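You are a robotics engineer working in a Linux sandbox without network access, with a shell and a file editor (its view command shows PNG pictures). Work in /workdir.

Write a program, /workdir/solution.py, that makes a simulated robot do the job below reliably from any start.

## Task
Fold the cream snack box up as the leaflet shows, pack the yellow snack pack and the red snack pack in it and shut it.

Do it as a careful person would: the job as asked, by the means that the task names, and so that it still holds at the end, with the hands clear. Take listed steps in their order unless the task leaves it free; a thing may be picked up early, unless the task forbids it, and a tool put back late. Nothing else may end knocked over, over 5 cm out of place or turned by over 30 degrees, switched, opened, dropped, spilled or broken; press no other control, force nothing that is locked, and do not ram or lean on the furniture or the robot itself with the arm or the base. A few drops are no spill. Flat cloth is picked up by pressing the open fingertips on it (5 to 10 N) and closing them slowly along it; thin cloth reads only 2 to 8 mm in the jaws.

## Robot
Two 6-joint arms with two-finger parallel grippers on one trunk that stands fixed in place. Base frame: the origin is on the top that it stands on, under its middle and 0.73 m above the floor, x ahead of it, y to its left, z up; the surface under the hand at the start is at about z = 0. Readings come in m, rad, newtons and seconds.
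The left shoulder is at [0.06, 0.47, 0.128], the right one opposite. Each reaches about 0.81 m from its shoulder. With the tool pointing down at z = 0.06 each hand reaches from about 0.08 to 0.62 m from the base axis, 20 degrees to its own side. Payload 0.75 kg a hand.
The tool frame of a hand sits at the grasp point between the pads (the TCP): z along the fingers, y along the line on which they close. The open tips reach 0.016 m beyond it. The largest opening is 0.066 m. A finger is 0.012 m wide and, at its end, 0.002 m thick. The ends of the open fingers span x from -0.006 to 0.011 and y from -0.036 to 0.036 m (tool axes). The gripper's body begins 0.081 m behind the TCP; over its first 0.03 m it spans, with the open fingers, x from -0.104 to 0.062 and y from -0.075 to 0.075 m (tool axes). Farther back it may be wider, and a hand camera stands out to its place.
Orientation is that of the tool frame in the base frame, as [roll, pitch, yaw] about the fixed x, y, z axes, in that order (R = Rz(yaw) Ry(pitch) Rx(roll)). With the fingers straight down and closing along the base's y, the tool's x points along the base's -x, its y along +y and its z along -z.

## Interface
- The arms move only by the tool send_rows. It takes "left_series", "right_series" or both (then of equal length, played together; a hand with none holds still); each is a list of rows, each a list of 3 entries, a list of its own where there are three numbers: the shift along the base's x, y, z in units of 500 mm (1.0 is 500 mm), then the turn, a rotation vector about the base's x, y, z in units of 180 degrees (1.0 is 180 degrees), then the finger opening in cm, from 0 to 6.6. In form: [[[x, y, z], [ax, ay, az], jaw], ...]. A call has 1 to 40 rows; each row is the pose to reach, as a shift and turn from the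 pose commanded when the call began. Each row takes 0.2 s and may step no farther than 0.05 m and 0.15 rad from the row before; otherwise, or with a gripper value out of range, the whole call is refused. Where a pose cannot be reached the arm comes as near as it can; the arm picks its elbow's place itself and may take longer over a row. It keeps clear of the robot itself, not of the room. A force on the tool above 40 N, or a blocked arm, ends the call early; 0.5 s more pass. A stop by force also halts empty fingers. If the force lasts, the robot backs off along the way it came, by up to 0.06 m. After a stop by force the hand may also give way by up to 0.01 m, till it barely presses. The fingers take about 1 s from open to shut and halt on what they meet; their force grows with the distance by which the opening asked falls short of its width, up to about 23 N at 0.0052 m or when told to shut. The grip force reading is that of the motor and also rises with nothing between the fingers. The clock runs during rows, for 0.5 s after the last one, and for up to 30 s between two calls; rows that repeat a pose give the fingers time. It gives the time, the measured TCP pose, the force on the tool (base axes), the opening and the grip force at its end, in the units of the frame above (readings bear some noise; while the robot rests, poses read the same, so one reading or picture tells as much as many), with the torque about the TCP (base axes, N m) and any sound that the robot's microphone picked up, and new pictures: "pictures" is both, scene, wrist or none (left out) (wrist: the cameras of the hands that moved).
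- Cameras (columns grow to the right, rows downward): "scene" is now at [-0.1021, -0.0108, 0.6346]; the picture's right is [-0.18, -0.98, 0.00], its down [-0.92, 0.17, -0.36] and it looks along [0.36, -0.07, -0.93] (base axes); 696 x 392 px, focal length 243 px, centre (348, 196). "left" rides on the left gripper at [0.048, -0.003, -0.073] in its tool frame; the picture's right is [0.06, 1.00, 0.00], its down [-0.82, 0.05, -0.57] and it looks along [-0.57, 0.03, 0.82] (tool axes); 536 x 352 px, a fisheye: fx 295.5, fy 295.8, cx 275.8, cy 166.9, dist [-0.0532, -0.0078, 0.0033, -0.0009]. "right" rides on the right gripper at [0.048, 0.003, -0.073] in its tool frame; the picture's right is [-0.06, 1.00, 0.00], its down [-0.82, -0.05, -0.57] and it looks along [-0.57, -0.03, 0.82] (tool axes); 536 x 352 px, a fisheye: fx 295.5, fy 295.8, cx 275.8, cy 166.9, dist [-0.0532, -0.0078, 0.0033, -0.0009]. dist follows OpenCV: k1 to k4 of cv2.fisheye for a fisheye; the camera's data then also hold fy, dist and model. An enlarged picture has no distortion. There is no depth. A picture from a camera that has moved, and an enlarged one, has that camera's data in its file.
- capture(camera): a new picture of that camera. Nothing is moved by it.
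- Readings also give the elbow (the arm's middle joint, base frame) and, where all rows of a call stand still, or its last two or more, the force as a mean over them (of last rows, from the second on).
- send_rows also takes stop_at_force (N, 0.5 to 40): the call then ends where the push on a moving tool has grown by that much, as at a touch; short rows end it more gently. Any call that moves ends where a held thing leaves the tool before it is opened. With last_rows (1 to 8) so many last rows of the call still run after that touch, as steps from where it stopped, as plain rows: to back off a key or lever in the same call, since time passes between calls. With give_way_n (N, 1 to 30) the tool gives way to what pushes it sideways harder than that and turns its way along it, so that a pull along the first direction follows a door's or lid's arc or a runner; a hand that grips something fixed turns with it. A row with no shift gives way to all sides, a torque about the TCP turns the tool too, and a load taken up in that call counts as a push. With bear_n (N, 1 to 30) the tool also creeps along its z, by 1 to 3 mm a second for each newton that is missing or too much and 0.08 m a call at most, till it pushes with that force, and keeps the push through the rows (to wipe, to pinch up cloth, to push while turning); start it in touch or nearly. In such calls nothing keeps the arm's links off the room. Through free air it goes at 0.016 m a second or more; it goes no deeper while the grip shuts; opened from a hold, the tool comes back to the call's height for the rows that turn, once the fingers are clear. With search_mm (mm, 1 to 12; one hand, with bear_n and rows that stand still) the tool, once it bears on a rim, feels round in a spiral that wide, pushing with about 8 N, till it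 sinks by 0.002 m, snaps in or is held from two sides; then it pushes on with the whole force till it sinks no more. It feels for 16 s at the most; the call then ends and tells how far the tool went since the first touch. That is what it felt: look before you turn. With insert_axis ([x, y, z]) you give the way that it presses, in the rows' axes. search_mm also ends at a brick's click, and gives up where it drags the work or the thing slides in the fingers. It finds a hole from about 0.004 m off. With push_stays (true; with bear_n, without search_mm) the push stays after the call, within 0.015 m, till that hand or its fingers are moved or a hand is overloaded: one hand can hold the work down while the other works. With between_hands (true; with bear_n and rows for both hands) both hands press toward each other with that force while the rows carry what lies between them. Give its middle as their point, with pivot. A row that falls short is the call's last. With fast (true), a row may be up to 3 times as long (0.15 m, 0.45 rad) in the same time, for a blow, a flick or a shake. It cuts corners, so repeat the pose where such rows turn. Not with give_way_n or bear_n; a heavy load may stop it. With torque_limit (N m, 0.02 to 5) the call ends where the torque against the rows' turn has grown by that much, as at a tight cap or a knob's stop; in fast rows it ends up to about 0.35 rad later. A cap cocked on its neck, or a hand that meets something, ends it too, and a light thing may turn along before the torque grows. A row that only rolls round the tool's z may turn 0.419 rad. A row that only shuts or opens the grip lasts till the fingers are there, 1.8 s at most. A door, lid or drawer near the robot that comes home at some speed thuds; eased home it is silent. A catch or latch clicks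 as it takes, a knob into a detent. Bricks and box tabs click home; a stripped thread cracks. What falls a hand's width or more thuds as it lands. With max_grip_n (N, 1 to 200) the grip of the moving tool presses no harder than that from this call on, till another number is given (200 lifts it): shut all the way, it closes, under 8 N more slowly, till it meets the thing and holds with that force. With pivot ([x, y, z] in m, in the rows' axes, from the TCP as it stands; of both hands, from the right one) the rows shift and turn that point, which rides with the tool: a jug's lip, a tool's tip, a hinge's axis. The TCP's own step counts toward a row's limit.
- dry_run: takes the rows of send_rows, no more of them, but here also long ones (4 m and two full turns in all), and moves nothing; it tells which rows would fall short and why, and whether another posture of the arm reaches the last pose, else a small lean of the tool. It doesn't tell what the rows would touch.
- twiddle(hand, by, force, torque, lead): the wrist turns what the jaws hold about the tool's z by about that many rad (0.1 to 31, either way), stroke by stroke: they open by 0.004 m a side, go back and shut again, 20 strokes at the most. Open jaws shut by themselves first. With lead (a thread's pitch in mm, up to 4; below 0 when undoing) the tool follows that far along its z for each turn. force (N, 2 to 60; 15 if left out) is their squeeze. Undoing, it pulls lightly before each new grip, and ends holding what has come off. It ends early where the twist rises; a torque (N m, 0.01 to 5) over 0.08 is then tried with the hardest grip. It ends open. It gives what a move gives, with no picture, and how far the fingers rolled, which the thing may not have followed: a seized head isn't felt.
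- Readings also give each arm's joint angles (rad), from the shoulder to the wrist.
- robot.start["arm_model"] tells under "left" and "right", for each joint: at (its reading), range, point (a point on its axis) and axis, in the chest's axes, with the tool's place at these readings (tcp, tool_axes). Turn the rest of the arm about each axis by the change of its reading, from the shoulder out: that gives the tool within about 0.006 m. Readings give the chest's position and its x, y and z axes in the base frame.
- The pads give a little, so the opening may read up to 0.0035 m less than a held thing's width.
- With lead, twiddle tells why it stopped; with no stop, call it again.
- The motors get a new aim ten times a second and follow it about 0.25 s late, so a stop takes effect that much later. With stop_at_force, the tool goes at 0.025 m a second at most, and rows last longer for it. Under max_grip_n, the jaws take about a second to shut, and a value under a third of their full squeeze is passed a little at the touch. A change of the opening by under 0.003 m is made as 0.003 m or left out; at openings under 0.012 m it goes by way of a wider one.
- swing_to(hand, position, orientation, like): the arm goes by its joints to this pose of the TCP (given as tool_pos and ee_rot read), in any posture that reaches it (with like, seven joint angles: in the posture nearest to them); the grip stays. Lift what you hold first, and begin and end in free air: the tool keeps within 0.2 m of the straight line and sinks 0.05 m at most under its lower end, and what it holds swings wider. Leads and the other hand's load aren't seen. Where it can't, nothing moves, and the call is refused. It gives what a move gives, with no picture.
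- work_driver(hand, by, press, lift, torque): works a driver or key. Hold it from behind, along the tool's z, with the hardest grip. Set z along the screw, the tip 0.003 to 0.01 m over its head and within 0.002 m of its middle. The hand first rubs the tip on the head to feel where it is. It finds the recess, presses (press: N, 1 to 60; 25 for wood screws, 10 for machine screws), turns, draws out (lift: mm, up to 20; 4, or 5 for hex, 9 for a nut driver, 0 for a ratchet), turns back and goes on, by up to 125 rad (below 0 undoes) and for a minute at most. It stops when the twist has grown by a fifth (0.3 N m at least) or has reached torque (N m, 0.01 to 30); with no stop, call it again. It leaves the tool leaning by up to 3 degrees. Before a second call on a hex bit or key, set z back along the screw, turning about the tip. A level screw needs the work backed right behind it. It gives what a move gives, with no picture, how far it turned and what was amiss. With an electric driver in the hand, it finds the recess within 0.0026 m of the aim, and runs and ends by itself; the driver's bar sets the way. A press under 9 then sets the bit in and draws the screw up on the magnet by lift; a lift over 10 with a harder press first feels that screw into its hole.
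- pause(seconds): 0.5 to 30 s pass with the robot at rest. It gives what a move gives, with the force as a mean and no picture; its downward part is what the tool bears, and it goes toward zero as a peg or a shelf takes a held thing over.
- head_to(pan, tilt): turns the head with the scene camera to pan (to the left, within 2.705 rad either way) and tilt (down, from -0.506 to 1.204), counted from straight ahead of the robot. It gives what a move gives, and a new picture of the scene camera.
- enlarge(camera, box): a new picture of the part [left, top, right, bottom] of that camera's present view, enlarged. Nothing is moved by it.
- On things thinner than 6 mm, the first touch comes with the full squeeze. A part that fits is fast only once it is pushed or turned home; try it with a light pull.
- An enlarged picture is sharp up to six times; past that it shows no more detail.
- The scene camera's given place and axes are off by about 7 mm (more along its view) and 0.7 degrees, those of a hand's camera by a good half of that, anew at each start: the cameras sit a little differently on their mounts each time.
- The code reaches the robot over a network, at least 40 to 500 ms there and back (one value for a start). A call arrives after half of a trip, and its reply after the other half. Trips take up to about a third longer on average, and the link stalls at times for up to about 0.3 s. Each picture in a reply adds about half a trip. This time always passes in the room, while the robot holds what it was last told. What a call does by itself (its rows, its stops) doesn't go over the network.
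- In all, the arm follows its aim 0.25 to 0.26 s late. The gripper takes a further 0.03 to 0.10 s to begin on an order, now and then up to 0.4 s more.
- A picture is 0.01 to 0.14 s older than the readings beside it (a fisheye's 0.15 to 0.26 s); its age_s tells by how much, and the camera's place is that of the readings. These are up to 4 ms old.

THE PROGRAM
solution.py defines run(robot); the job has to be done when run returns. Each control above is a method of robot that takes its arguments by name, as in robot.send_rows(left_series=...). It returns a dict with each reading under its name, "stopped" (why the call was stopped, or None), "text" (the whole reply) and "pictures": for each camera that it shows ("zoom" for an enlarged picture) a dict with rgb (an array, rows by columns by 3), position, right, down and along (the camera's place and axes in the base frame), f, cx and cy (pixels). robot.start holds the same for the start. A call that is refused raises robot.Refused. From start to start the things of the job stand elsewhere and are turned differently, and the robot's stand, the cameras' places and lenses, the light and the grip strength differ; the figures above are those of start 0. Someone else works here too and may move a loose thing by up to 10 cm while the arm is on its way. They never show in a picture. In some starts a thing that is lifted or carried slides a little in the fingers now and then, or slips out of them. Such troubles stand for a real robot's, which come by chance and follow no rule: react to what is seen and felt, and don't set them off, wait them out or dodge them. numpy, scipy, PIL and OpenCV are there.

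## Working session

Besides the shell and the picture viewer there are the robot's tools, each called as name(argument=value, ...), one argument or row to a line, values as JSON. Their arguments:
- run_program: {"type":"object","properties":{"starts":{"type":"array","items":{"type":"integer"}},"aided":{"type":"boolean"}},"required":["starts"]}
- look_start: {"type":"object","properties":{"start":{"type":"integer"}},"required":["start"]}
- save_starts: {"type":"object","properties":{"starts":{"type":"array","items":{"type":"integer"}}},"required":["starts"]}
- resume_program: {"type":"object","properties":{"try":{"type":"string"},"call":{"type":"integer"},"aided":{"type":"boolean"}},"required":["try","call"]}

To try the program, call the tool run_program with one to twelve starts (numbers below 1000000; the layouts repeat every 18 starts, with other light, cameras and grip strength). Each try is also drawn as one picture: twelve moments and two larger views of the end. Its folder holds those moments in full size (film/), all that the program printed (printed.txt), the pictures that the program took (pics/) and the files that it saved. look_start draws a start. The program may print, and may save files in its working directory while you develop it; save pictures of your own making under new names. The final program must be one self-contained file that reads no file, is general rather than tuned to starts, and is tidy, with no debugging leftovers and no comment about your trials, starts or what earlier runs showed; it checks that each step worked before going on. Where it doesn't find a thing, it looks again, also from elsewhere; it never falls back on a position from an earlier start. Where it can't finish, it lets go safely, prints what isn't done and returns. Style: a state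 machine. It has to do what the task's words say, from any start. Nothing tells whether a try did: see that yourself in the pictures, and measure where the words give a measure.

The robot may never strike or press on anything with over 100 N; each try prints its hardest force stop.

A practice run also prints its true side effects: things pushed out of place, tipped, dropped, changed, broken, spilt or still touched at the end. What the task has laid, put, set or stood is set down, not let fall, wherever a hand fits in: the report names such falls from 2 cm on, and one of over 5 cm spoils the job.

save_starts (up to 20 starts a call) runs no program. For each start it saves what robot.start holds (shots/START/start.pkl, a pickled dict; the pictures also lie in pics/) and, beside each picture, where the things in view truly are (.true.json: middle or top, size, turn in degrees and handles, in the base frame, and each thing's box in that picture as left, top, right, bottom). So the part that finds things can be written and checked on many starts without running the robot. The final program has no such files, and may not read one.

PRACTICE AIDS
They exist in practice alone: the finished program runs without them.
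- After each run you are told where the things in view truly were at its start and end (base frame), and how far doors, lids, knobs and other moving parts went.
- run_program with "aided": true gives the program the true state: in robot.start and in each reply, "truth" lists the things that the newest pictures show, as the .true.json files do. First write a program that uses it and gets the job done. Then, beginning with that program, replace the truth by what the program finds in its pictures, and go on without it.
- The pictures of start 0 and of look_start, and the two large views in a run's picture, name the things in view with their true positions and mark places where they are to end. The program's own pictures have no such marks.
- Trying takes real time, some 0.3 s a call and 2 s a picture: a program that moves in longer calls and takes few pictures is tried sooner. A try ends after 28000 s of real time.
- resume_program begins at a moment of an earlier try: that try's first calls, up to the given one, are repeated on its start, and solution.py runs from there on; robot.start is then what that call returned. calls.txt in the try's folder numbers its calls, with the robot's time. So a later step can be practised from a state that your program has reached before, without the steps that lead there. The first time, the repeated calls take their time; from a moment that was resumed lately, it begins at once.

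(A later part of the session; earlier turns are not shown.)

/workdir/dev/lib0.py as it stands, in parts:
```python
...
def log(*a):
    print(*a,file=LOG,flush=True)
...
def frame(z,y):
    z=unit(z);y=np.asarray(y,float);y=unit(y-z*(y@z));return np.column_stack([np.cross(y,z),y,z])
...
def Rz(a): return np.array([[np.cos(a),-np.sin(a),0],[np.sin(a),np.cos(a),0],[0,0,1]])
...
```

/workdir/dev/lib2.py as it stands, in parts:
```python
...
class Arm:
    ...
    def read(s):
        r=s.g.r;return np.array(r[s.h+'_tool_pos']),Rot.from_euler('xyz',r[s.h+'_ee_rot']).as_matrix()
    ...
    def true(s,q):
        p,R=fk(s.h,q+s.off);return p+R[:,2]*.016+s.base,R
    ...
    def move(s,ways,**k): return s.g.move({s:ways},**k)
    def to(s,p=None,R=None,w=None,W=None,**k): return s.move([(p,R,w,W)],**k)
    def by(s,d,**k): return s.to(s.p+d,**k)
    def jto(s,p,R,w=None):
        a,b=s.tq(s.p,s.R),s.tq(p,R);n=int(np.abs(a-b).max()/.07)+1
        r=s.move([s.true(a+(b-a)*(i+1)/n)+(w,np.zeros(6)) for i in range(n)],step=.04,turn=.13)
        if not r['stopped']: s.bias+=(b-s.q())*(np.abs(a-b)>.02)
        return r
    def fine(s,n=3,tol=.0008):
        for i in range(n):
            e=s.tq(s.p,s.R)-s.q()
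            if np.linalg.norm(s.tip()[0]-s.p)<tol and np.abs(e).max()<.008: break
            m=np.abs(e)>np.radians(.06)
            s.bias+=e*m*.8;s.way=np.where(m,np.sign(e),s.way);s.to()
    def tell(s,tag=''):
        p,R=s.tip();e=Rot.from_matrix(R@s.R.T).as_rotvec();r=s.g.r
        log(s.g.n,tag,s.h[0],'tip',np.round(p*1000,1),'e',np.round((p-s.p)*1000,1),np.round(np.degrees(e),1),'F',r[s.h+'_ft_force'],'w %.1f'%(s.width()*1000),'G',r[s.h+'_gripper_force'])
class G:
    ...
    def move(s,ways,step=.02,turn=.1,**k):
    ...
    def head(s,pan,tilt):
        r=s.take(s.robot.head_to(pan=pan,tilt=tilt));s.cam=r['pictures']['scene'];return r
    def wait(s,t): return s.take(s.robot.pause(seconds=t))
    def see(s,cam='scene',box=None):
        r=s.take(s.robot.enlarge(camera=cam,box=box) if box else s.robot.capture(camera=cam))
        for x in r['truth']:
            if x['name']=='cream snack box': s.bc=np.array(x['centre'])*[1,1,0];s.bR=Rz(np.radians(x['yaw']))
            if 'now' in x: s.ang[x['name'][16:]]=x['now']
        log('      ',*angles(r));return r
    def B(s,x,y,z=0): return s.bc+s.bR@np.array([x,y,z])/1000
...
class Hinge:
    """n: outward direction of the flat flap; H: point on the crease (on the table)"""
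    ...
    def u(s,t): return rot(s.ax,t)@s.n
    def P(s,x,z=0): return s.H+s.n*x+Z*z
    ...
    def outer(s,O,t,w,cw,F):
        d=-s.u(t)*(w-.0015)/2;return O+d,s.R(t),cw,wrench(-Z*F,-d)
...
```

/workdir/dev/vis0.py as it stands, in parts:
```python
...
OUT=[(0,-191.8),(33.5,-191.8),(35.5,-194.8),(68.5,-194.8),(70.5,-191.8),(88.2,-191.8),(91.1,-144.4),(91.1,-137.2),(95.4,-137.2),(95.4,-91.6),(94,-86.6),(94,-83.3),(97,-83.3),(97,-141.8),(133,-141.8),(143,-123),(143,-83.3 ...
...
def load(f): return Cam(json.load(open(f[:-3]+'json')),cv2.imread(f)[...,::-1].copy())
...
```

run_program(
  starts=[6],
  aided=true,
)

```text
start 6: the program ran to its end; ended at 169 s after 103 calls; force stops 0; side effects: none; picture: runs/023_start6/film.png
truly, at the start (base frame, m): cream snack box middle [0.135, -0.14, 0.002], turned -180.0 degrees; yellow snack pack middle [0.164, 0.227, 0.02], turned -94.0 degrees; cream snack box inside top [0.135, -0.142, 0.003], turned -180.0 degrees; red snack pack middle [0.16, 0.133, 0.02], turned -90.0 degrees; box leaflet middle [0.461, -0.215, 0.133], turned -86.0 degrees; cream snack box left side middle [0.255, -0.139, 0.002], turned to 0.0 degrees (shut 90.0, open 0.0); cream snack box left back ear middle [0.255, -0.251, 0.002], turned to 0.0 degrees (shut 90.0, open 0.0); cream snack box left front ear middle [0.254, -0.027, 0.002], turned to -0.0 degrees (shut 90.0, open 0.0); small board middle [0.162, 0.18, 0.005], turned -92.0 degrees; cream snack box back wall middle [0.135, -0.252, 0.002], turned to -0.0 degrees (shut 90.0, open 0.0); cream snack box front wall middle [0.135, -0.028, 0.002], turned to -0.0 degrees (shut 90.0, open 0.0); cream snack box inner wall middle [0.134, 0.03, 0.002], turned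 to -0.0 degrees (shut 90.0, open 0.0); cream snack box left lid wing middle [0.245, -0.362, 0.002], turned to 0.0 degrees (shut 90.0, open 0.0); cream snack box wall top middle [0.135, 0.001, 0.002], turned to -0.0 degrees (shut 90.0, open 0.0); cream snack box lid middle [0.136, -0.359, 0.002], turned to 0.0 degrees (shut 90.0, open 0.0); cream snack box right side middle [0.015, -0.14, 0.002], turned to 0.0 degrees (shut 90.0, open 0.0)
truly, at the end (base frame, m): cream snack box middle [0.048, -0.165, 0.002], turned -179.0 degrees; yellow snack pack middle [0.164, 0.227, 0.02], turned -94.0 degrees; cream snack box inside top [0.048, -0.167, 0.003], turned -179.0 degrees; red snack pack middle [0.16, 0.133, 0.02], turned -90.0 degrees; cream snack box left side middle [0.165, -0.163, 0.013], turned to 26.0 degrees (shut 90.0, open 0.0); cream snack box left back ear middle [0.166, -0.275, 0.013], turned to 0.0 degrees (shut 90.0, open 0.0); small board middle [0.162, 0.18, 0.005], turned -92.0 degrees; cream snack box left front ear middle [0.163, -0.051, 0.013], turned to -0.0 degrees (shut 90.0, open 0.0); cream snack box back wall middle [0.049, -0.277, 0.002], turned to 0.0 degrees (shut 90.0, open 0.0); cream snack box front wall middle [0.046, -0.053, 0.002], turned to 0.2 degrees (shut 90.0, open 0.0); cream snack box wall top middle [0.045, -0.024, 0.002], turned to -0.1 degrees (shut 90.0, open 0.0); cream snack box inner wall middle [0.045, 0.004, 0.002], turned to -0.0 degrees (shut 90.0, open 0.0); cream snack box left lid wing middle [0.16, -0.386, 0.002], turned to 0.1 degrees (shut 90.0, open 0.0); cream snack box lid middle [0.051, -0.384, 0.002], turned to -0.0 degrees (shut 90.0, open 0.0); cream snack box right side middle [-0.072, -0.167, 0.002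], turned to 0.2 degrees (shut 90.0, open 0.0); cream snack box right back ear middle [-0.07, -0.279, 0.002], turned to 0.3 degrees (shut 90.0, open 0.0)
truly, parts that move: cream snack box left side turns from 90 (shut) to 0 (open) degrees: 0 at the start, 0 to 56.9 on the way, 26 at the end; cream snack box left back ear turns from 90 (shut) to 0 (open) degrees: 0 at the start, 0 to 0.1 on the way, 0 at the end; cream snack box left front ear turns from 90 (shut) to 0 (open) degrees: -0 at the start, -0 to -0 on the way, -0 at the end; cream snack box back wall turns from 90 (shut) to 0 (open) degrees: -0 at the start, -0 to 0.2 on the way, 0 at the end; cream snack box front wall turns from 90 (shut) to 0 (open) degrees: -0 at the start, -0 to 0.5 on the way, 0.2 at the end; cream snack box inner wall turns from 90 (shut) to 0 (open) degrees: -0 at the start, -0 to -0 on the way, -0 at the end; cream snack box left lid wing turns from 90 (shut) to 0 (open) degrees: 0 at the start, 0 to 0.1 on the way, 0.1 at the end; cream snack box wall top turns from 90 (shut) to 0 (open) degrees: -0 at the start, -0.1 to -0 on the way, -0.1 at the end
```

```bash
cd /workdir && cat > lg.sh <<'EOF'
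#!/bin/bash
# compact log of newest run: joins truth lines to the previous line
cd /workdir; R=${R:-$(ls -d runs/* | sort -V | tail -1)}; python3 - $R/log.txt <<'PY' | cut -c1-${W:-200} | tail -${N:-70}
import sys,re
o=[]
for l in open(sys.argv[1]):
    t=re.sub(r'\s+',' ',l).replace('[ ','[').replace(' ]',']').replace("'",'').replace(', ',',').replace('0.002]',']').strip()
    if l.startswith('      ') and o and '{' not in o[-1]: o[-1]+=' '+t
    else: o.append(t)
print('\n'.join(o))
PY
EOF
chmod +x lg.sh; ./lg.sh
```

```text
{} [([0.135,-0.14,],-180.0,0)]
-- 0.0
9 push r tip [242.5 -161.6 3.] e [4.5 -1.6 -0.] [0.4 -0. -0.9] F [4.5,0.7,3.6] w 66.0 G 0.0
10 land r tip [242. -162.1 1.1] e [2.3 -0.5 -0.1] [0.5 -0.3 0.2] F [3.8,3.0,15.7] w 66.0 G 0.0
11 shut r tip [241.7 -162.2 1.1] e [1.9 -0.6 -0.1] [0.4 -0.3 -0.1] F [3.9,3.1,16.4] w 65.4 G 13.3 {} [([0.13,-0.14,],-180.0,0)]
13 roll 9 r tip [241.4 -162.7 7.1] e [0.1 -0.5 -1.] [0.7 0.8 0.1] F [4.2,3.4,14.1] w 64.7 G 11.8 {left side: 14.3} [([0.13,-0.14,],-180.0,0)]
15 roll 21 r tip [230.3 -164.6 9.3] e [-8.8 -2.4 -5.3] [0.4 1.5 0.9] F [0.0,3.5,7.4] w 38.1 G 0.1 {left side: 5.1} [([0.128,-0.142,],-180.0,0)]
{left side: 5.1} [([0.123,-0.145,],-180.0,0)]
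-- 5.1
24 push r tip [232. -166.5 2.8] e [6.2 -1.5 -0.2] [0.3 -0.5 -0.9] F [5.1,2.4,4.4] w 66.0 G 0.0
25 land r tip [230.8 -167. 0.7] e [1.5 -0.5 -0.5] [0.4 -0.4 0.3] F [2.6,2.0,18.7] w 65.9 G 0.0
26 shut r tip [230.4 -167.1 0.8] e [1.1 -0.5 -0.3] [0.5 -0.5 0.3] F [4.0,2.8,21.7] w 65.2 G 14.1 {left side: 5.3} [([0.119,-0.146,],-180.0,0)]
28 roll 9 r tip [229.8 -167.5 7.2] e [-0.2 -0.4 -0.8] [0.9 0.5 0.5] F [4.1,3.4,15.9] w 64.3 G 11.7 {left side: 20.1} [([0.119,-0.146,],-180.0,0)]
30 roll 21 r tip [227.5 -170.5 11.4] e [-0.3 -3.4 -3.1] [0.4 0.9 0.4] F [4.5,1.0,10.9] w 48.2 G 6.6 {left side: 23.5} [([0.109,-0.149,],-180.0,0)]
{left side: 9.8} [([0.103,-0.15,],-179.0,0)]
-- 9.8
39 push r tip [213. -169.5 2.7] e [7.2 -1.3 -0.4] [0.2 -0.4 -0.6] F [5.1,2.2,3.6] w 66.0 G 0.2
40 land r tip [212.6 -170.4 0.8] e [2.3 -0.9 -0.4] [0.4 -0.4 0.4] F [2.4,2.7,17.0] w 65.7 G 0.1
41 shut r tip [212.3 -170.7 0.9] e [2. -1.2 -0.3] [0.4 -0.5 0.1] F [3.4,2.7,18.1] w 65.0 G 13.5 {left side: 9.9} [([0.101,-0.151,],-179.0,0)]
43 roll 9 r tip [213.1 -171.3 7.3] e [1.2 -0.6 -0.8] [0.5 -0.1 0.4] F [3.9,1.4,12.2] w 56.3 G 7.5 {left side: 23.7} [([0.098,-0.151,],-179.0,0)]
45 roll 21 r tip [206.7 -174.1 11.1] e [0.6 -3.3 -2.] [0.3 0.9 -0.3] F [4.3,3.3,12.0] w 47.4 G 13.2 {left side: 33.0,front wall: 0.5} [([0.089,-0.154,],-180.0,0)]
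47 roll 33 r tip [203.9 -174.6 15.9] e [4.3 -3.7 -0.] [0.2 0.8 -0.1] F [5.6,-0.1,20.2] w 47.3 G 13.2 {left side: 45.1,front wall: 0.5} [([0.089,-0.154,],-180.0,0)]
49 roll 45 r tip [200.4 -174.2 19.9] e [4.1 -3.2 0.2] [0.2 1.2 0.2] F [4.8,-1.8,23.1] w 47.1 G 12.6 {left side: 56.9,front wall: 0.5} [([0.089,-0.154,],-180.0,0)]
{left side: 25.1} [([0.085,-0.152,],-179.0,0)]
-- 25.1
58 land r tip [197.4 -172.8 1.8] e [-0.4 -2.7 -0.9] [-0.5 -0.2 0.] F [1.6,-1.6,30.3] w 65.9 G 0.1
59 shut r tip [194.3 -172.3 2.] e [-3.5 -2.3 -0.7] [-0.5 -0. 0.1] F [0.0,-2.0,32.3] w 59.6 G 13.3 {left side: 25.3} [([0.085,-0.152,],-179.0,0)]
61 roll 12 r tip [193.5 -174.8 7.2] e [-0.1 -2.4 -1.7] [0.6 0. -0.] F [3.3,4.0,10.9] w 45.2 G 5.0 {left side: 39.7} [([0.079,-0.153,],-179.0,0)]
{left side: 25.9} [([0.072,-0.156,],-179.0,0)]
-- 25.9
70 land r tip [185.6 -175.4 2.] e [0.9 -1.3 -0.7] [-0.1 -0.1 0.1] F [0.9,-0.1,27.5] w 64.9 G 0.1
71 shut r tip [181.8 -175.3 1.7] e [-2.9 -1.2 -1.] [0. 0.2 0.1] F [0.0,-2.4,32.0] w 56.9 G 13.1 {left side: 26.3} [([0.072,-0.156,],-179.0,0)]
73 roll 12 r tip [182.3 -176.2 6.8] e [1.2 -0.9 -1.8] [0.7 0.2 -0.1] F [2.4,1.5,16.3] w 42.0 G 13.7 {left side: 39.9} [([0.066,-0.157,],-179.0,0)]
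{left side: 25.8} [([0.065,-0.158,],-179.0,0)]
-- 25.8
82 land r tip [178.6 -180.9 1.8] e [0.9 -4.9 -0.9] [-0.7 0. -0.2] F [0.8,-2.5,28.2] w 64.4 G 0.1
83 shut r tip [174.9 -180.8 1.7] e [-2.8 -4.7 -1.] [-0.9 0.2 -0.1] F [-1.2,-4.8,33.8] w 57.2 G 13.8 {left side: 26.2} [([0.065,-0.158,],-179.0,0)]
85 roll 12 r tip [176.2 -182.7 6.9] e [1.9 -1.9 -1.8] [0.5 -0.1 0.1] F [3.6,3.4,13.1] w 41.7 G 13.4 {left side: 41.0} [([0.06,-0.159,],-179.0,0)]
{left side: 25.8} [([0.055,-0.162,],-179.0,0)]
-- 25.8
94 land r tip [168.2 -180.4 2.3] e [0.5 -0.4 -0.4] [-0.1 -0.5 0.2] F [1.4,-1.1,28.0] w 65.7 G 0.0
95 shut r tip [164.6 -180.2 2.1] e [-3.1 -0.2 -0.6] [0. -0.2 0.4] F [-1.5,-1.0,29.3] w 58.3 G 13.5 {left side: 26.1} [([0.055,-0.162,],-179.0,0)]
97 roll 12 r tip [165.3 -181.5 7.2] e [1.4 -1.2 -1.6] [0.5 -0.1 0.2] F [3.3,1.8,11.2] w 42.5 G 12.2 {left side: 39.3} [([0.049,-0.163,],-179.0,0)]
{left side: 26.0} [([0.048,-0.165,],-179.0,0)]
{left side: 26.0} [([0.048,-0.165,],-179.0,0)]
```

```bash
cd /workdir && grep -n "" runs/020_start6/calls.txt | sed -n '52,62p' | cut -c1-150; cat > dev/e14.py <<'EOF'
def run(robot):
    g=G(robot);a=g.right;b=g.left
    g.head(0,1.2);g.see()
    name='left side';L=.051
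    RL=frame([-.25,-1,-1.0],[1,0,0]);pl=g.B(0,-60,5)
    b.by([0,0,.1]);b.jto(pl+Z*.06,RL,0);b.to(pl+Z*.006);b.fine(2);b.to(pl,W=-Z*30);b.tell('hold')
    g.see();k=Hinge(a,g.B(-94,70),g.bR@[-1,0,0])
    def pose(al):
        t=np.clip(al-75,-38,0)
        if al<90: O=k.P(0,.0015)+k.u(al)*L+k.u(al-90)*.0015+k.R(t)[:,2]*.014
        else: O=k.P(0,.0015)+k.u(al)*(L-.014)+k.u(al-90)*.0015
        return k.outer(O,t,.066,.066,0)
    p,R,_,_=pose(25);a.jto(p+k.n*.01+Z*.06,R,.066);a.to(p+k.n*.01);a.fine(2);a0=25
    for a1 in (45,60,75,90,105,120,135,150,165):
        a.move([pose(x) for x in np.arange(a0,a1+1,5)]);a.fine(1);a.tell(a1);g.see()
        a0=a1*.5-5
        a.move([pose(x) for x in np.arange(a1,a0-1,-5)]);a.tell('back');g.see()
        a0=np.arange(a1,a0-1,-5)[-1]
    for i in range(3): g.wait(30);g.see()
EOF
cat dev/lib0.py dev/lib2.py dev/e14.py > solution.py
```

```text
52:52 76.8 s send_rows
53:53 76.8 s enlarge
54:54 78.5 s send_rows
55:55 79.3 s send_rows
56:56 80.3 s send_rows
57:57 80.3 s enlarge
58:58 90.9 s pause
59:59 90.9 s enlarge
60:60 93.5 s send_rows
61:61 94.7 s send_rows
62:62 94.7 s enlarge
```

resume_program(
  try="020_start6",
  call=58,
  aided=true,
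)

```text
start 6: the program ran to its end; ended at 262 s after 62 calls; force stops 1, the hardest at 43 N; side effects: order box is still touched; picture: runs/024_start6/film.png
truly, at the start (base frame, m): cream snack box middle [0.135, -0.14, 0.002], turned -180.0 degrees; yellow snack pack middle [0.164, 0.227, 0.02], turned -94.0 degrees; cream snack box inside top [0.135, -0.142, 0.003], turned -180.0 degrees; red snack pack middle [0.16, 0.133, 0.02], turned -90.0 degrees; box leaflet middle [0.461, -0.215, 0.133], turned -86.0 degrees; cream snack box left side middle [0.255, -0.139, 0.002], turned to 0.0 degrees (shut 90.0, open 0.0); cream snack box left back ear middle [0.255, -0.251, 0.002], turned to 0.0 degrees (shut 90.0, open 0.0); cream snack box left front ear middle [0.254, -0.027, 0.002], turned to -0.0 degrees (shut 90.0, open 0.0); small board middle [0.162, 0.18, 0.005], turned -92.0 degrees; cream snack box back wall middle [0.135, -0.252, 0.002], turned to -0.0 degrees (shut 90.0, open 0.0); cream snack box front wall middle [0.135, -0.028, 0.002], turned to -0.0 degrees (shut 90.0, open 0.0); cream snack box inner wall middle [0.134, 0.03, 0.002], turned to -0.0 degrees (shut 90.0, open 0.0); cream snack box left lid wing middle [0.245, -0.362, 0.002], turned to 0.0 degrees (shut 90.0, open 0.0); cream snack box wall top middle [0.135, 0.001, 0.002], turned to -0.0 degrees (shut 90.0, open 0.0); cream snack box lid middle [0.136, -0.359, 0.002], turned to 0.0 degrees (shut 90.0, open 0.0); cream snack box right side middle [0.015, -0.14, 0.002], turned to 0.0 degrees (shut 90.0, open 0.0)
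truly, at the end (base frame, m): cream snack box middle [0.106, -0.127, 0.002], turned 178.0 degrees; yellow snack pack middle [0.164, 0.227, 0.02], turned -94.0 degrees; cream snack box inside top [0.106, -0.129, 0.003], turned 178.0 degrees; red snack pack middle [0.16, 0.133, 0.02], turned -90.0 degrees; cream snack box front wall middle [0.109, -0.015, 0.002], turned to 0.8 degrees (shut 90.0, open 0.0); cream snack box left back ear middle [0.22, -0.242, 0.012], turned to 0.1 degrees (shut 90.0, open 0.0); cream snack box wall top middle [0.11, 0.014, 0.002], turned to 0.0 degrees (shut 90.0, open 0.0); cream snack box left side middle [0.223, -0.13, 0.013], turned to 25.3 degrees (shut 90.0, open 0.0); cream snack box inner wall middle [0.111, 0.043, 0.003], turned to -0.0 degrees (shut 90.0, open 0.0); cream snack box left front ear middle [0.226, -0.018, 0.013], turned to 0.1 degrees (shut 90.0, open 0.0); cream snack box back wall middle [0.103, -0.239, 0.002], turned to 0.0 degrees (shut 90.0, open 0.0); cream snack box right side middle [-0.014, -0.123, 0.002], turned to 0.1 degrees (shut 90.0, open 0.0); cream snack box left lid wing middle [0.209, -0.352, 0.002], turned to 0.0 degrees (shut 90.0, open 0.0); cream snack box lid middle [0.1, -0.346, 0.002], turned to -0.0 degrees (shut 90.0, open 0.0); cream snack box right back ear middle [-0.017, -0.235, 0.002], turned to 0.2 degrees (shut 90.0, open 0.0); small board middle [0.162, 0.18, 0.005], turned -92.0 degrees
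truly, parts that move: cream snack box left side turns from 90 (shut) to 0 (open) degrees: 0 at the start, 0 to 53.8 on the way, 25.3 at the end; cream snack box left back ear turns from 90 (shut) to 0 (open) degrees: 0 at the start, 0 to 0.2 on the way, 0.1 at the end; cream snack box left front ear turns from 90 (shut) to 0 (open) degrees: -0 at the start, -0 to 0.2 on the way, 0.1 at the end; cream snack box back wall turns from 90 (shut) to 0 (open) degrees: -0 at the start, -2.1 to 0.3 on the way, 0 at the end; cream snack box front wall turns from 90 (shut) to 0 (open) degrees: -0 at the start, -0 to 2 on the way, 0.8 at the end; cream snack box inner wall turns from 90 (shut) to 0 (open) degrees: -0 at the start, -0 to -0 on the way, -0 at the end; cream snack box left lid wing turns from 90 (shut) to 0 (open) degrees: 0 at the start, 0 to 0 on the way, 0 at the end; cream snack box wall top turns from 90 (shut) to 0 (open) degrees: -0 at the start, -0 to -0 on the way, 0 at the end
```

```bash
cd /workdir && ./lg.sh
```

```text
{left side: 25.3} [([0.119,-0.128,],-176.0,0)]
8 hold l tip [116.1 -66.9 7.3] e [1.3 1.3 2.3] [0. 0.5 0.8] F [-2.1,3.4,36.9] w 0.0 G 18.4 {left side: 25.3} [([0.119,-0.128,],-176.0,0)]
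14 45 r tip [220.3 -192. 39.1] e [0.4 -0.9 -1.4] [-0.3 -0.1 -0.2] F [2.5,2.3,-2.9] w 66.0 G 0.0 {left side: 41.3} [([0.119,-0.128,],-176.0,0)]
16 back r tip [231.4 -190.7 27.7] e [-0.6 -0.5 1.4] [0.2 -0.3 0.] F [-1.3,-1.7,0.5] w 66.0 G 0.1 {left side: 25.9} [([0.119,-0.128,],-176.0,0)]
!! stopped in row 9 (left hand): the force on the tool passed its limit at 43 N (the readings are from after the stop); the commanded pose is now the measured one []
18 60 r tip [216.5 -194.5 38.9] e [0. 0. 0.] [0. 0. 0.] F [-1.1,-2.5,-0.4] w 66.0 G 0.0 {front wall: 2.0,left side: 34.9,back wall: -2.1,lid: -0.8} [([0.114,-0.128,0.005],-178.0,2)]
20 back r tip [231.4 -187.8 30.2] e [0.9 2.5 -0.3] [0.4 0.4 -0.1] F [-1.6,-1.8,0.4] w 66.0 G 0.1 {front wall: 1.0,left side: 25.9} [([0.112,-0.128,],-179.0,0)]
23 75 r tip [198.3 -192. 37.7] e [-1.8 0.5 1.3] [0. 0.1 0.8] F [0.9,2.7,-0.6] w 66.0 G 0.1 {front wall: 1.0,left side: 25.5} [([0.106,-0.127,],178.0,0)]
25 back r tip [222. -188.5 39.9] e [-4.2 2.2 1.6] [-0. 0.5 -0.1] F [-1.2,-1.4,0.4] w 66.0 G 0.0 {front wall: 1.0,left side: 25.4} [([0.106,-0.127,],178.0,0)]
28 90 r tip [186.9 -192.5 38.7] e [-0.1 0.9 0.2] [0.3 -0.3 0.3] F [-0.1,0.2,1.5] w 66.0 G 0.0 {front wall: 1.0,left side: 25.4} [([0.106,-0.127,],178.0,0)]
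30 back r tip [219.8 -190.6 39.9] e [-3.4 0.3 -0.3] [-0.5 0.4 -0.6] F [-1.3,-1.7,0.2] w 66.0 G 0.0 {front wall: 1.0,left side: 25.4} [([0.106,-0.127,],178.0,0)]
33 105 r tip [174.5 -196.2 38.2] e [-2.9 -2.1 0.5] [-0.4 0.6 -0.3] F [0.3,1.3,0.4] w 66.0 G 0.0 {front wall: 1.0,left side: 25.4} [([0.106,-0.127,],178.0,0)]
35 back r tip [213.8 -191.8 42.] e [-2.7 -0.4 1.4] [-0.4 0.4 -0.5] F [-1.2,-1.9,0.3] w 66.0 G 0.0 {front wall: 1.0,left side: 25.4} [([0.106,-0.127,],178.0,0)]
38 120 r tip [168.2 -195.4 34.4] e [-0.1 -0.7 0.2] [0. -0. -0.1] F [-0.1,-1.3,0.5] w 66.0 G 0.1 {front wall: 0.9,left side: 25.4} [([0.106,-0.127,],178.0,0)]
40 back r tip [209.2 -192.2 39.3] e [-3.9 -0.6 -1.] [-0.4 0.6 -0.4] F [-1.8,-1.5,-0.4] w 66.0 G 0.0 {front wall: 0.9,left side: 25.4} [([0.106,-0.127,],178.0,0)]
43 135 r tip [158.2 -195.3 26.5] e [-2.2 0. -2.2] [-0.1 0.4 -0.1] F [-1.3,-1.0,-0.3] w 66.0 G 0.1 {front wall: 0.9,left side: 25.4} [([0.106,-0.127,],178.0,0)]
45 back r tip [203.3 -193.8 37.5] e [-3.1 -1.7 -1.4] [-0.2 0.8 -0.1] F [-0.5,-2.3,0.2] w 66.0 G 0.1 {front wall: 0.9,left side: 25.4} [([0.106,-0.127,],178.0,0)]
48 150 r tip [152.9 -196.5 21.] e [-1.4 -0.8 -0.3] [-0.2 0. 0.2] F [1.2,1.2,-1.1] w 66.0 G 0.0 {front wall: 0.9,left side: 25.4} [([0.106,-0.127,],178.0,0)]
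50 back r tip [198.5 -192.9 36.9] e [-4.6 -0.7 -0.9] [-0.4 0.5 0.] F [-1.7,-1.8,-0.1] w 66.0 G 0.0 {front wall: 0.9,left side: 25.4} [([0.106,-0.127,],178.0,0)]
53 165 r tip [148.1 -197.8 11.6] e [-2.1 -1.9 -0.9] [-0.4 0.5 -0.2] F [-1.1,-2.1,0.4] w 66.0 G 0.1 {front wall: 0.9,left side: 25.4} [([0.106,-0.127,],178.0,0)]
55 back r tip [192.6 -192.3 36.1] e [-3.2 0.5 -1.4] [-0.5 0.9 -0.1] F [-1.9,-2.0,-0.4] w 66.0 G 0.0 {front wall: 0.9,left side: 25.4} [([0.106,-0.127,],178.0,0)]
{front wall: 0.9,left side: 25.4} [([0.106,-0.127,],178.0,0)]
{front wall: 0.8,left side: 25.3} [([0.106,-0.127,],178.0,0)]
{front wall: 0.8,left side: 25.3} [([0.106,-0.127,],178.0,0)]
```

```bash
cd /workdir && sed -i 's/W=-Z\*30/W=-Z*17/' dev/e14.py && cat dev/lib0.py dev/lib2.py dev/e14.py > solution.py
```

```text
(no output)
```

resume_program(
  try="020_start6",
  call=58,
  aided=true,
)

```text
start 6: the program ran to its end; ended at 263 s after 64 calls; force stops 0; side effects: order box is still touched; order box left front ear is still touched; picture: runs/025_start6/film.png
truly, at the start (base frame, m): cream snack box middle [0.135, -0.14, 0.002], turned -180.0 degrees; yellow snack pack middle [0.164, 0.227, 0.02], turned -94.0 degrees; cream snack box inside top [0.135, -0.142, 0.003], turned -180.0 degrees; red snack pack middle [0.16, 0.133, 0.02], turned -90.0 degrees; box leaflet middle [0.461, -0.215, 0.133], turned -86.0 degrees; cream snack box left side middle [0.255, -0.139, 0.002], turned to 0.0 degrees (shut 90.0, open 0.0); cream snack box left back ear middle [0.255, -0.251, 0.002], turned to 0.0 degrees (shut 90.0, open 0.0); cream snack box left front ear middle [0.254, -0.027, 0.002], turned to -0.0 degrees (shut 90.0, open 0.0); small board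 middle [0.162, 0.18, 0.005], turned -92.0 degrees; cream snack box back wall middle [0.135, -0.252, 0.002], turned to -0.0 degrees (shut 90.0, open 0.0); cream snack box front wall middle [0.135, -0.028, 0.002], turned to -0.0 degrees (shut 90.0, open 0.0); cream snack box inner wall middle [0.134, 0.03, 0.002], turned to -0.0 degrees (shut 90.0, open 0.0); cream snack box left lid wing middle [0.245, -0.362, 0.002], turned to 0.0 degrees (shut 90.0, open 0.0); cream snack box wall top middle [0.135, 0.001, 0.002], turned to -0.0 degrees (shut 90.0, open 0.0); cream snack box lid middle [0.136, -0.359, 0.002], turned to 0.0 degrees (shut 90.0, open 0.0); cream snack box right side middle [0.015, -0.14, 0.002], turned to 0.0 degrees (shut 90.0, open 0.0)
truly, at the end (base frame, m): cream snack box middle [0.117, -0.129, 0.002], turned -177.0 degrees; yellow snack pack middle [0.164, 0.227, 0.02], turned -94.0 degrees; cream snack box inside top [0.117, -0.13, 0.003], turned -177.0 degrees; red snack pack middle [0.16, 0.133, 0.02], turned -90.0 degrees; cream snack box front wall middle [0.111, -0.016, 0.002], turned to 0.2 degrees (shut 90.0, open 0.0); cream snack box left back ear middle [0.207, -0.231, 0.03], turned to -35.5 degrees (shut 90.0, open 0.0); cream snack box wall top middle [0.11, 0.012, 0.002], turned to -0.0 degrees (shut 90.0, open 0.0); cream snack box left side middle [0.191, -0.125, 0.017], turned to 141.6 degrees (shut 90.0, open 0.0); cream snack box left front ear middle [0.198, -0.02, 0.033], turned to -44.6 degrees (shut 90.0, open 0.0); cream snack box back wall middle [0.123, -0.241, 0.002], turned to 0.1 degrees (shut 90.0, open 0.0); cream snack box inner wall middle [0.108, 0.041, 0.002], turned to -0.0 degrees (shut 90.0, open 0.0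); cream snack box right front ear middle [-0.008, -0.022, 0.002], turned to 0.5 degrees (shut 90.0, open 0.0); cream snack box right side middle [-0.003, -0.135, 0.002], turned to 0.1 degrees (shut 90.0, open 0.0); cream snack box left lid wing middle [0.238, -0.345, 0.002], turned to 0.0 degrees (shut 90.0, open 0.0); cream snack box lid middle [0.128, -0.348, 0.002], turned to -0.1 degrees (shut 90.0, open 0.0); cream snack box right back ear middle [0.003, -0.246, 0.002], turned to 0.2 degrees (shut 90.0, open 0.0)
truly, parts that move: cream snack box left side turns from 90 (shut) to 0 (open) degrees: 0 at the start, 0 to 153.9 on the way, 141.6 at the end; cream snack box left back ear turns from 90 (shut) to 0 (open) degrees: 0 at the start, -50.9 to 0.2 on the way, -35.5 at the end; cream snack box left front ear turns from 90 (shut) to 0 (open) degrees: -0 at the start, -50.9 to 0.2 on the way, -44.6 at the end; cream snack box back wall turns from 90 (shut) to 0 (open) degrees: -0 at the start, -0.9 to 0.2 on the way, 0.1 at the end; cream snack box front wall turns from 90 (shut) to 0 (open) degrees: -0 at the start, -0 to 0.7 on the way, 0.2 at the end; cream snack box inner wall turns from 90 (shut) to 0 (open) degrees: -0 at the start, -0 to -0 on the way, -0 at the end; cream snack box left lid wing turns from 90 (shut) to 0 (open) degrees: 0 at the start, 0 to 0 on the way, 0 at the end; cream snack box wall top turns from 90 (shut) to 0 (open) degrees: -0 at the start, -0 to -0 on the way, -0 at the end
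```

```bash
cd /workdir && ./lg.sh
```

```text
{left side: 25.3} [([0.119,-0.128,],-176.0,0)]
8 hold l tip [118.1 -66.9 7.3] e [3.3 1.3 2.3] [0. 0.7 0.9] F [-0.6,0.3,23.2] w 0.0 G 18.4 {left side: 25.3} [([0.119,-0.128,],-176.0,0)]
15 45 r tip [220.7 -192. 39.5] e [0.9 -0.9 -1.] [-0.1 -0.3 0.2] F [3.9,1.6,-2.7] w 66.0 G 0.1 {left side: 40.9} [([0.119,-0.128,],-176.0,0)]
17 back r tip [230.6 -190.2 27.6] e [-1.5 0. 1.3] [0.2 -0.1 0.2] F [-2.4,-1.3,0.8] w 66.0 G 0.0 {left side: 25.9} [([0.119,-0.128,],-176.0,0)]
20 60 r tip [211.5 -192.7 39.8] e [1.8 -0.8 0.1] [0.2 -0.4 0.2] F [4.4,1.2,-3.1] w 66.0 G 0.0 {front wall: 0.6,left side: 54.9,back wall: -0.8,right front ear: 0.6} [([0.119,-0.128,],-176.0,0)]
22 back r tip [228.1 -189.7 33.1] e [-2.3 0.7 2.6] [0.1 -0.2 -0.4] F [-2.4,-1.2,0.1] w 66.0 G 0.1 {front wall: 0.6,left side: 27.6,right front ear: 0.6} [([0.119,-0.128,],-176.0,0)]
25 75 r tip [199.9 -193.6 37.3] e [-0.2 -1.1 1.] [-0.1 -0.4 0.3] F [2.4,-0.3,-2.8] w 66.0 G 0.0 {front wall: 0.7,left side: 71.9,right front ear: 0.6} [([0.119,-0.128,],-176.0,0)]
27 back r tip [221.1 -189.7 40.4] e [-5.1 1. 2.1] [-0.5 0. -0.3] F [-1.7,-1.5,0.2] w 66.0 G 0.1 {front wall: 0.7,left side: 37.8,right front ear: 0.6} [([0.119,-0.128,],-176.0,0)]
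30 90 r tip [187.1 -194. 39.8] e [0.2 -0.6 1.3] [0.1 -0.2 -0.1] F [1.7,-1.7,0.3] w 66.0 G 0.1 {front wall: 0.7,left side: 86.9,right front ear: 0.6} [([0.118,-0.128,],-177.0,0)]
32 back r tip [216.3 -189.3 41.4] e [-7. 1.5 1.2] [-0.2 0.8 -0.5] F [-2.3,-1.7,0.2] w 66.0 G 0.1 {front wall: 0.7,left side: 44.0,right front ear: 0.6} [([0.118,-0.128,],-177.0,0)]
35 105 r tip [177.1 -194.5 39.8] e [-0.2 -0.4 2.1] [0.1 -0.1 -0.1] F [4.1,1.2,4.2] w 66.0 G 0.0 {front wall: 0.7,left side: 100.3,right front ear: 0.6} [([0.118,-0.128,],-177.0,0)]
37 back r tip [208.1 -189.6 40.] e [-8.3 1.8 -0.5] [-0.2 0.7 -0.3] F [-0.5,-2.0,0.2] w 66.0 G 0.0 {front wall: 0.7,left side: 53.7,right front ear: 0.6} [([0.118,-0.128,],-177.0,0)]
40 120 r tip [167.6 -194.1 35.2] e [-0.8 0.6 0.9] [0.1 -0.1 0.] F [5.2,1.1,0.3] w 66.0 G 0.0 {front wall: 0.7,left side: 115.0,right front ear: 0.6} [([0.118,-0.128,],-177.0,0)]
42 back r tip [203.7 -189.9 39.4] e [-9.4 1.7 -0.9] [-0.2 1.3 0.] F [-2.6,-1.9,0.5] w 66.0 G 0.2 {front wall: 0.7,left side: 60.8,right front ear: 0.6} [([0.118,-0.128,],-177.0,0)]
45 135 r tip [158.9 -194.6 29.2] e [-1.6 0.7 0.5] [0.3 -0.1 0.1] F [3.0,1.1,5.0] w 66.0 G 0.0 {left side: 131.4,right front ear: 0.6} [([0.118,-0.128,],-177.0,0)]
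47 back r tip [196.7 -191.9 34.7] e [-9.7 0.2 -4.2] [-0.4 1. 0.1] F [-1.7,-2.2,-0.5] w 66.0 G 0.1 {left side: 70.4,right front ear: 0.6} [([0.118,-0.128,],-177.0,0)]
50 150 r tip [153.9 -195.4 23.1] e [-0.4 0.3 1.8] [0.3 -0.2 -0.1] F [3.1,-5.4,16.7] w 66.0 G 0.1 {left back ear: -17.0,left front ear: -17.0,left side: 143.1,right front ear: 0.6} [([0.118,-0.128,0.00
52 back r tip [193.1 -193.3 31.5] e [-10.1 -1. -6.3] [-0.5 1.6 0.5] F [-1.7,-1.4,1.1] w 66.0 G 0.2 {left back ear: -6.8,left side: 78.9,left front ear: -6.9,right front ear: 0.6} [([0.118,-0.128,],-17
55 165 r tip [153.3 -195.4 16.1] e [3.1 0.6 3.6] [0.3 -0.3 -0.3] F [4.5,-7.4,27.5] w 66.0 G 0.1 {left back ear: -50.9,left front ear: -50.9,left side: 153.9,right front ear: 0.5} [([0.118,-0.128,0.001
57 back r tip [180.1 -193.8 25.8] e [-15.7 -1. -11.6] [-1.2 2.2 1.1] F [-0.2,-1.7,-0.4] w 66.0 G 0.0 {left back ear: -39.6,left front ear: -46.8,left side: 146.8,right front ear: 0.5} [([0.117,-0.128,
{left back ear: -35.6,left front ear: -45.7,left side: 143.8,right front ear: 0.5} [([0.117,-0.128,],-177.0,0)]
{left back ear: -35.5,left side: 142.4,left front ear: -45.0,right front ear: 0.5} [([0.117,-0.128,],-177.0,0)]
{left back ear: -35.5,left side: 141.6,left front ear: -44.6,right front ear: 0.5} [([0.117,-0.129,],-177.0,0)]
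```

```bash
cd /workdir
python3 - <<'EOF'
s=open('/workdir/dev/e14.py').read()
i=s.index("    for a1 in (45")
s=s[:i]+"""    for a1,hold in ((75,0),(75,0),(75,30),(95,0),(95,30),(110,0),(128,0),(128,0),(128,30),(128,60)):
        a.move([pose(x) for x in np.linspace(a0,a1,int((a1-a0)/6))]);a.tell(a1);g.see()
        for i in range(hold//30): g.wait(30);a.tell('held')
        a0=20
        a.move([pose(x) for x in np.linspace(a1,a0,int((a1-a0)/6))]);g.see()
    for i in range(3): g.wait(30);g.see()
"""
open('/workdir/dev/e14.py','w').write(s)
EOF
cat dev/lib0.py dev/lib2.py dev/e14.py > solution.py
```

```text
(no output)
```

resume_program(
  try="020_start6",
  call=58,
  aided=true,
)

```text
start 6: the program ran to its end; ended at 439 s after 64 calls; force stops 0; side effects: order box is still touched; picture: runs/026_start6/film.png
truly, at the start (base frame, m): cream snack box middle [0.135, -0.14, 0.002], turned -180.0 degrees; yellow snack pack middle [0.164, 0.227, 0.02], turned -94.0 degrees; cream snack box inside top [0.135, -0.142, 0.003], turned -180.0 degrees; red snack pack middle [0.16, 0.133, 0.02], turned -90.0 degrees; box leaflet middle [0.461, -0.215, 0.133], turned -86.0 degrees; cream snack box left side middle [0.255, -0.139, 0.002], turned to 0.0 degrees (shut 90.0, open 0.0); cream snack box left back ear middle [0.255, -0.251, 0.002], turned to 0.0 degrees (shut 90.0, open 0.0); cream snack box left front ear middle [0.254, -0.027, 0.002], turned to -0.0 degrees (shut 90.0, open 0.0); small board middle [0.162, 0.18, 0.005], turned -92.0 degrees; cream snack box back wall middle [0.135, -0.252, 0.002], turned to -0.0 degrees (shut 90.0, open 0.0); cream snack box front wall middle [0.135, -0.028, 0.002], turned to -0.0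 degrees (shut 90.0, open 0.0); cream snack box inner wall middle [0.134, 0.03, 0.002], turned to -0.0 degrees (shut 90.0, open 0.0); cream snack box left lid wing middle [0.245, -0.362, 0.002], turned to 0.0 degrees (shut 90.0, open 0.0); cream snack box wall top middle [0.135, 0.001, 0.002], turned to -0.0 degrees (shut 90.0, open 0.0); cream snack box lid middle [0.136, -0.359, 0.002], turned to 0.0 degrees (shut 90.0, open 0.0); cream snack box right side middle [0.015, -0.14, 0.002], turned to 0.0 degrees (shut 90.0, open 0.0)
truly, at the end (base frame, m): cream snack box middle [0.113, -0.129, 0.002], turned -179.0 degrees; yellow snack pack middle [0.164, 0.227, 0.02], turned -94.0 degrees; cream snack box inside top [0.113, -0.13, 0.003], turned -179.0 degrees; red snack pack middle [0.16, 0.133, 0.02], turned -90.0 degrees; cream snack box front wall middle [0.111, -0.016, 0.002], turned to 0.4 degrees (shut 90.0, open 0.0); cream snack box left back ear middle [0.222, -0.238, 0.024], turned to 0.1 degrees (shut 90.0, open 0.0); cream snack box wall top middle [0.11, 0.013, 0.002], turned to -0.0 degrees (shut 90.0, open 0.0); cream snack box left side middle [0.22, -0.126, 0.024], turned to 61.2 degrees (shut 90.0, open 0.0); cream snack box left front ear middle [0.217, -0.014, 0.024], turned to 0.1 degrees (shut 90.0, open 0.0); cream snack box inner wall middle [0.11, 0.041, 0.002], turned to -0.0 degrees (shut 90.0, open 0.0); cream snack box back wall middle [0.116, -0.241, 0.002], turned to 0.0 degrees (shut 90.0, open 0.0); cream snack box right side middle [-0.006, -0.131, 0.002], turned to 0.1 degrees (shut 90.0, open 0.0); cream snack box left lid wing middle [0.227, -0.349, 0.002], turned to 0.0 degrees (shut 90.0, open 0.0); cream snack box lid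 middle [0.118, -0.348, 0.002], turned to -0.0 degrees (shut 90.0, open 0.0); box leaflet middle [0.461, -0.215, 0.133], turned -86.0 degrees; cream snack box right back ear middle [-0.004, -0.243, 0.002], turned to 0.1 degrees (shut 90.0, open 0.0)
truly, parts that move: cream snack box left side turns from 90 (shut) to 0 (open) degrees: 0 at the start, 0 to 104.7 on the way, 61.2 at the end; cream snack box left back ear turns from 90 (shut) to 0 (open) degrees: 0 at the start, 0 to 0.2 on the way, 0.1 at the end; cream snack box left front ear turns from 90 (shut) to 0 (open) degrees: -0 at the start, -0 to 0.2 on the way, 0.1 at the end; cream snack box back wall turns from 90 (shut) to 0 (open) degrees: -0 at the start, -0.9 to -0 on the way, 0 at the end; cream snack box front wall turns from 90 (shut) to 0 (open) degrees: -0 at the start, -0 to 0.6 on the way, 0.4 at the end; cream snack box inner wall turns from 90 (shut) to 0 (open) degrees: -0 at the start, -0 to -0 on the way, -0 at the end; cream snack box left lid wing turns from 90 (shut) to 0 (open) degrees: 0 at the start, 0 to 0 on the way, 0 at the end; cream snack box wall top turns from 90 (shut) to 0 (open) degrees: -0 at the start, -0 to -0 on the way, -0 at the end
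```

```bash
cd /workdir && W=400 ./lg.sh | sed -E 's/(front wall|right front ear|back wall): -?0\.[0-9],?//g; s/\[\(.*//; s/tip.*F/F/'
```

```text
{left side: 25.3} 
8 hold l F [-0.6,0.3,23.2] w 0.0 G 18.4 {left side: 25.3} 
14 75 r F [4.6,3.4,-4.8] w 66.0 G 0.1 {left side: 68.2,} 
{left side: 32.8,} 
18 75 r F [3.4,2.8,-3.2] w 66.0 G 0.1 {left side: 67.7,} 
{left side: 34.4,} 
22 75 r F [4.1,2.6,-4.1] w 66.0 G 0.0 {left side: 68.2,} 
24 held r F [2.9,0.2,-2.0] w 66.0 G 0.1 {left side: 37.1,} 
27 95 r F [5.7,1.8,0.9] w 66.0 G 0.0 {left side: 80.4,} 
{left side: 40.7,} 
31 95 r F [4.2,1.7,-1.3] w 66.0 G 0.1 {left side: 81.7,} 
33 held r F [2.7,0.6,-1.5] w 66.0 G 0.1 {left side: 47.4,} 
36 110 r F [4.3,1.8,1.2] w 66.0 G 0.1 {left side: 89.1,} 
{left side: 49.1,} 
40 128 r F [4.4,1.3,4.0] w 66.0 G 0.0 {left side: 101.8,} 
{left side: 53.7,} 
44 128 r F [5.0,1.2,4.1] w 66.0 G 0.1 {left side: 103.5,} 
{left side: 56.0} 
48 128 r F [5.0,1.9,2.7] w 66.0 G 0.1 {left side: 103.3} 
50 held r F [2.4,0.3,0.5] w 66.0 G 0.1 {left side: 61.3} 
53 128 r F [3.1,2.0,2.8] w 66.0 G 0.1 {left side: 102.1} 
55 held r F [3.3,0.9,0.7] w 66.0 G 0.1
56 held r F [2.5,0.6,1.7] w 66.0 G 0.0 {left side: 61.3} 
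{left side: 61.3} 
{left side: 61.3} 
{left side: 61.2} 
```

```bash
cd /workdir
sed -n 1,25p dev/vis0.py | cut -c1-260; cat > dev/lay.py <<'EOF'
import json,numpy as np,cv2,re,os
os.chdir('/workdir/dev');exec(open('lib0.py').read());exec(open('vis0.py').read())
S=520
def px(p): p=np.array(p)[...,:2];return np.stack([(0.62-p[...,1])*S*.58,(0.62-p[...,0])*S*.58],-1).astype(np.int32)
def rect(c,s,yaw): return np.array([[1,1],[1,-1],[-1,-1],[-1,1]])*np.array(s[:2])/2@Rz(np.radians(yaw))[:2,:2].T+c[:2]
T=[]
for n in range(18):
    th={}
    for c in('scene','left','right'):
        for t in json.load(open(f'/workdir/shots/{n}/pics/000_{c}.true.json'))['things']: th[t['name']]=t
    im=np.full((290,375,3),255,np.uint8);b=th['cream snack box']
    for v in np.arange(-.6,.7,.1):
        cv2.line(im,px([v,-1]).tolist(),px([v,1]).tolist(),(230,230,230));cv2.line(im,px([-1,v]).tolist(),px([1,v]).tolist(),(230,230,230))
    O=np.array(OUT)[:,:2];O=O/(1000 if O.max()>2 else 1)
    if O[:,0].min()>-.05: O=np.r_[O,O[::-1]*[-1,1]]
    cv2.polylines(im,[px(O@Rz(np.radians(b['yaw']))[:2,:2].T+b['centre'][:2])],True,(0,90,160));cv2.polylines(im,[px(rect(b['centre'],b['size'],b['yaw']))],True,(0,90,160))
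    for k,col in(('small board',(0,0,0)),('yellow snack pack',(0,190,220)),('red snack pack',(0,0,220)),('box leaflet',(200,0,0))):
        if k in th: t=th[k];cv2.polylines(im,[px(rect(t['centre'],t['size'],t['yaw']))],True,col)
    for c,r in(((0,0),.05),((.06,.47),.1),((.06,-.47),.1)): cv2.circle(im,px(c).tolist(),int(r*S*.58),(90,90,90),-1)
    cv2.putText(im,str(n),(5,20),0,.7,(0,0,0));cv2.rectangle(im,(0,0),(374,289),(0,0,0));T.append(im)
    print(n,b['centre'][:2],b['yaw'],*[(th[k]['centre'][:2],th[k]['yaw']) for k in('small board','box leaflet') if k in th])
T+=[T[0]*0]*2
cv2.imwrite('/workdir/pics/a.png',np.vstack([np.hstack(T[i:i+4]) for i in range(0,20,4)]))
EOF
python3 dev/lay.py
```

```text
import numpy as np, cv2, json, pickle, glob
from scipy.spatial.transform import Rotation as Rot
np.set_printoptions(precision=4,suppress=True,linewidth=200)
# half outline (x>0), mm
OUT=[(0,-191.8),(33.5,-191.8),(35.5,-194.8),(68.5,-194.8),(70.5,-191.8),(88.2,-191.8),(91.1,-144.4),(91.1,-137.2),(95.4,-137.2),(95.4,-91.6),(94,-86.6),(94,-83.3),(97,-83.3),(97,-141.8),(133,-141.8),(143,-123),(143,-83.3),(145,-83.3),(145,83.3),(143,83.3),(143
SLOT=[(33.5,-81.5),(33.5,-76.8),(70.1,-76.8),(70.1,-81.5),(33.5,-81.5)]
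def samples(step=4):
    P=[];T=[];I=[]
    for sg in (1,-1):
        k=0
        for poly in (OUT,SLOT):
            for a,b in zip(poly[:-1],poly[1:]):
                a=np.array(a,float);b=np.array(b,float);L=np.linalg.norm(b-a);k+=1
                if L<4: continue
                n=max(1,int(L/step));t=(b-a)/L
                for s in (np.arange(n)+.5)/n:
                    p=a+(b-a)*s;P.append([p[0]*sg,p[1],3]);T.append([t[1]*sg,-t[0],0]);I.append(k-1)
    return np.array(P)/1000,np.array(T),np.array(I)
class Cam:
    def __init__(s,d,rgb=None):
        s.p=np.array(d['position'],float);R=np.array([d['right'],d['down'],d['along']],float).T
        u,_,v=np.linalg.svd(R);s.R=u@v
        s.f=d['f'];s.fy=d.get('fy',d['f']);s.c=np.array([d['cx'],d['cy']]);s.k=d.get('dist') if d.get('model')=='fisheye' else None
        s.rgb=d['rgb'] if rgb is None else rgb
    def proj(s,P,p=None,R=None):
0 [0.124, -0.226] -169.0 ([0.244, 0.175], -48.0) ([0.458, -0.204], -92.0)
1 [0.104, -0.173] 162.0 ([0.161, 0.266], 109.0) ([0.481, -0.107], -100.0)
2 [0.085, -0.192] 161.0 ([0.243, 0.143], 81.0) ([0.442, -0.215], -98.0)
3 [0.098, -0.185] 149.0 ([0.118, 0.218], 173.0) ([0.45, -0.164], -79.0)
4 [0.031, -0.185] 145.0 ([0.409, -0.081], -87.0)
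5 [0.124, 0.232] -20.0 ([0.168, -0.189], -148.0)
6 [0.135, -0.14] -180.0 ([0.162, 0.18], -92.0) ([0.461, -0.215], -86.0)
7 [0.131, -0.195] -175.0 ([0.165, 0.221], 177.0) ([0.456, -0.144], -87.0)
8 [0.218, 0.135] 9.0 ([0.156, -0.211], 21.0)
9 [0.115, -0.201] -167.0 ([0.206, 0.171], -15.0) ([0.445, -0.189], -93.0)
10 [0.06, -0.191] -177.0 ([0.454, -0.15], -87.0)
11 [0.09, -0.181] 164.0 ([0.192, 0.164], -91.0) ([0.474, -0.171], -95.0)
12 [0.108, -0.27] 169.0 ([0.402, -0.246], -89.0)
13 [0.095, -0.253] -168.0 ([0.381, -0.262], -90.0)
14 [0.188, 0.069] -7.0 ([0.165, -0.252], -80.0)
15 [0.115, -0.211] 162.0 ([0.492, -0.193], -85.0)
16 [0.082, -0.209] 178.0 ([0.416, -0.258], -91.0)
17 [0.115, -0.244] 145.0 ([0.489, -0.222], -90.0)
```

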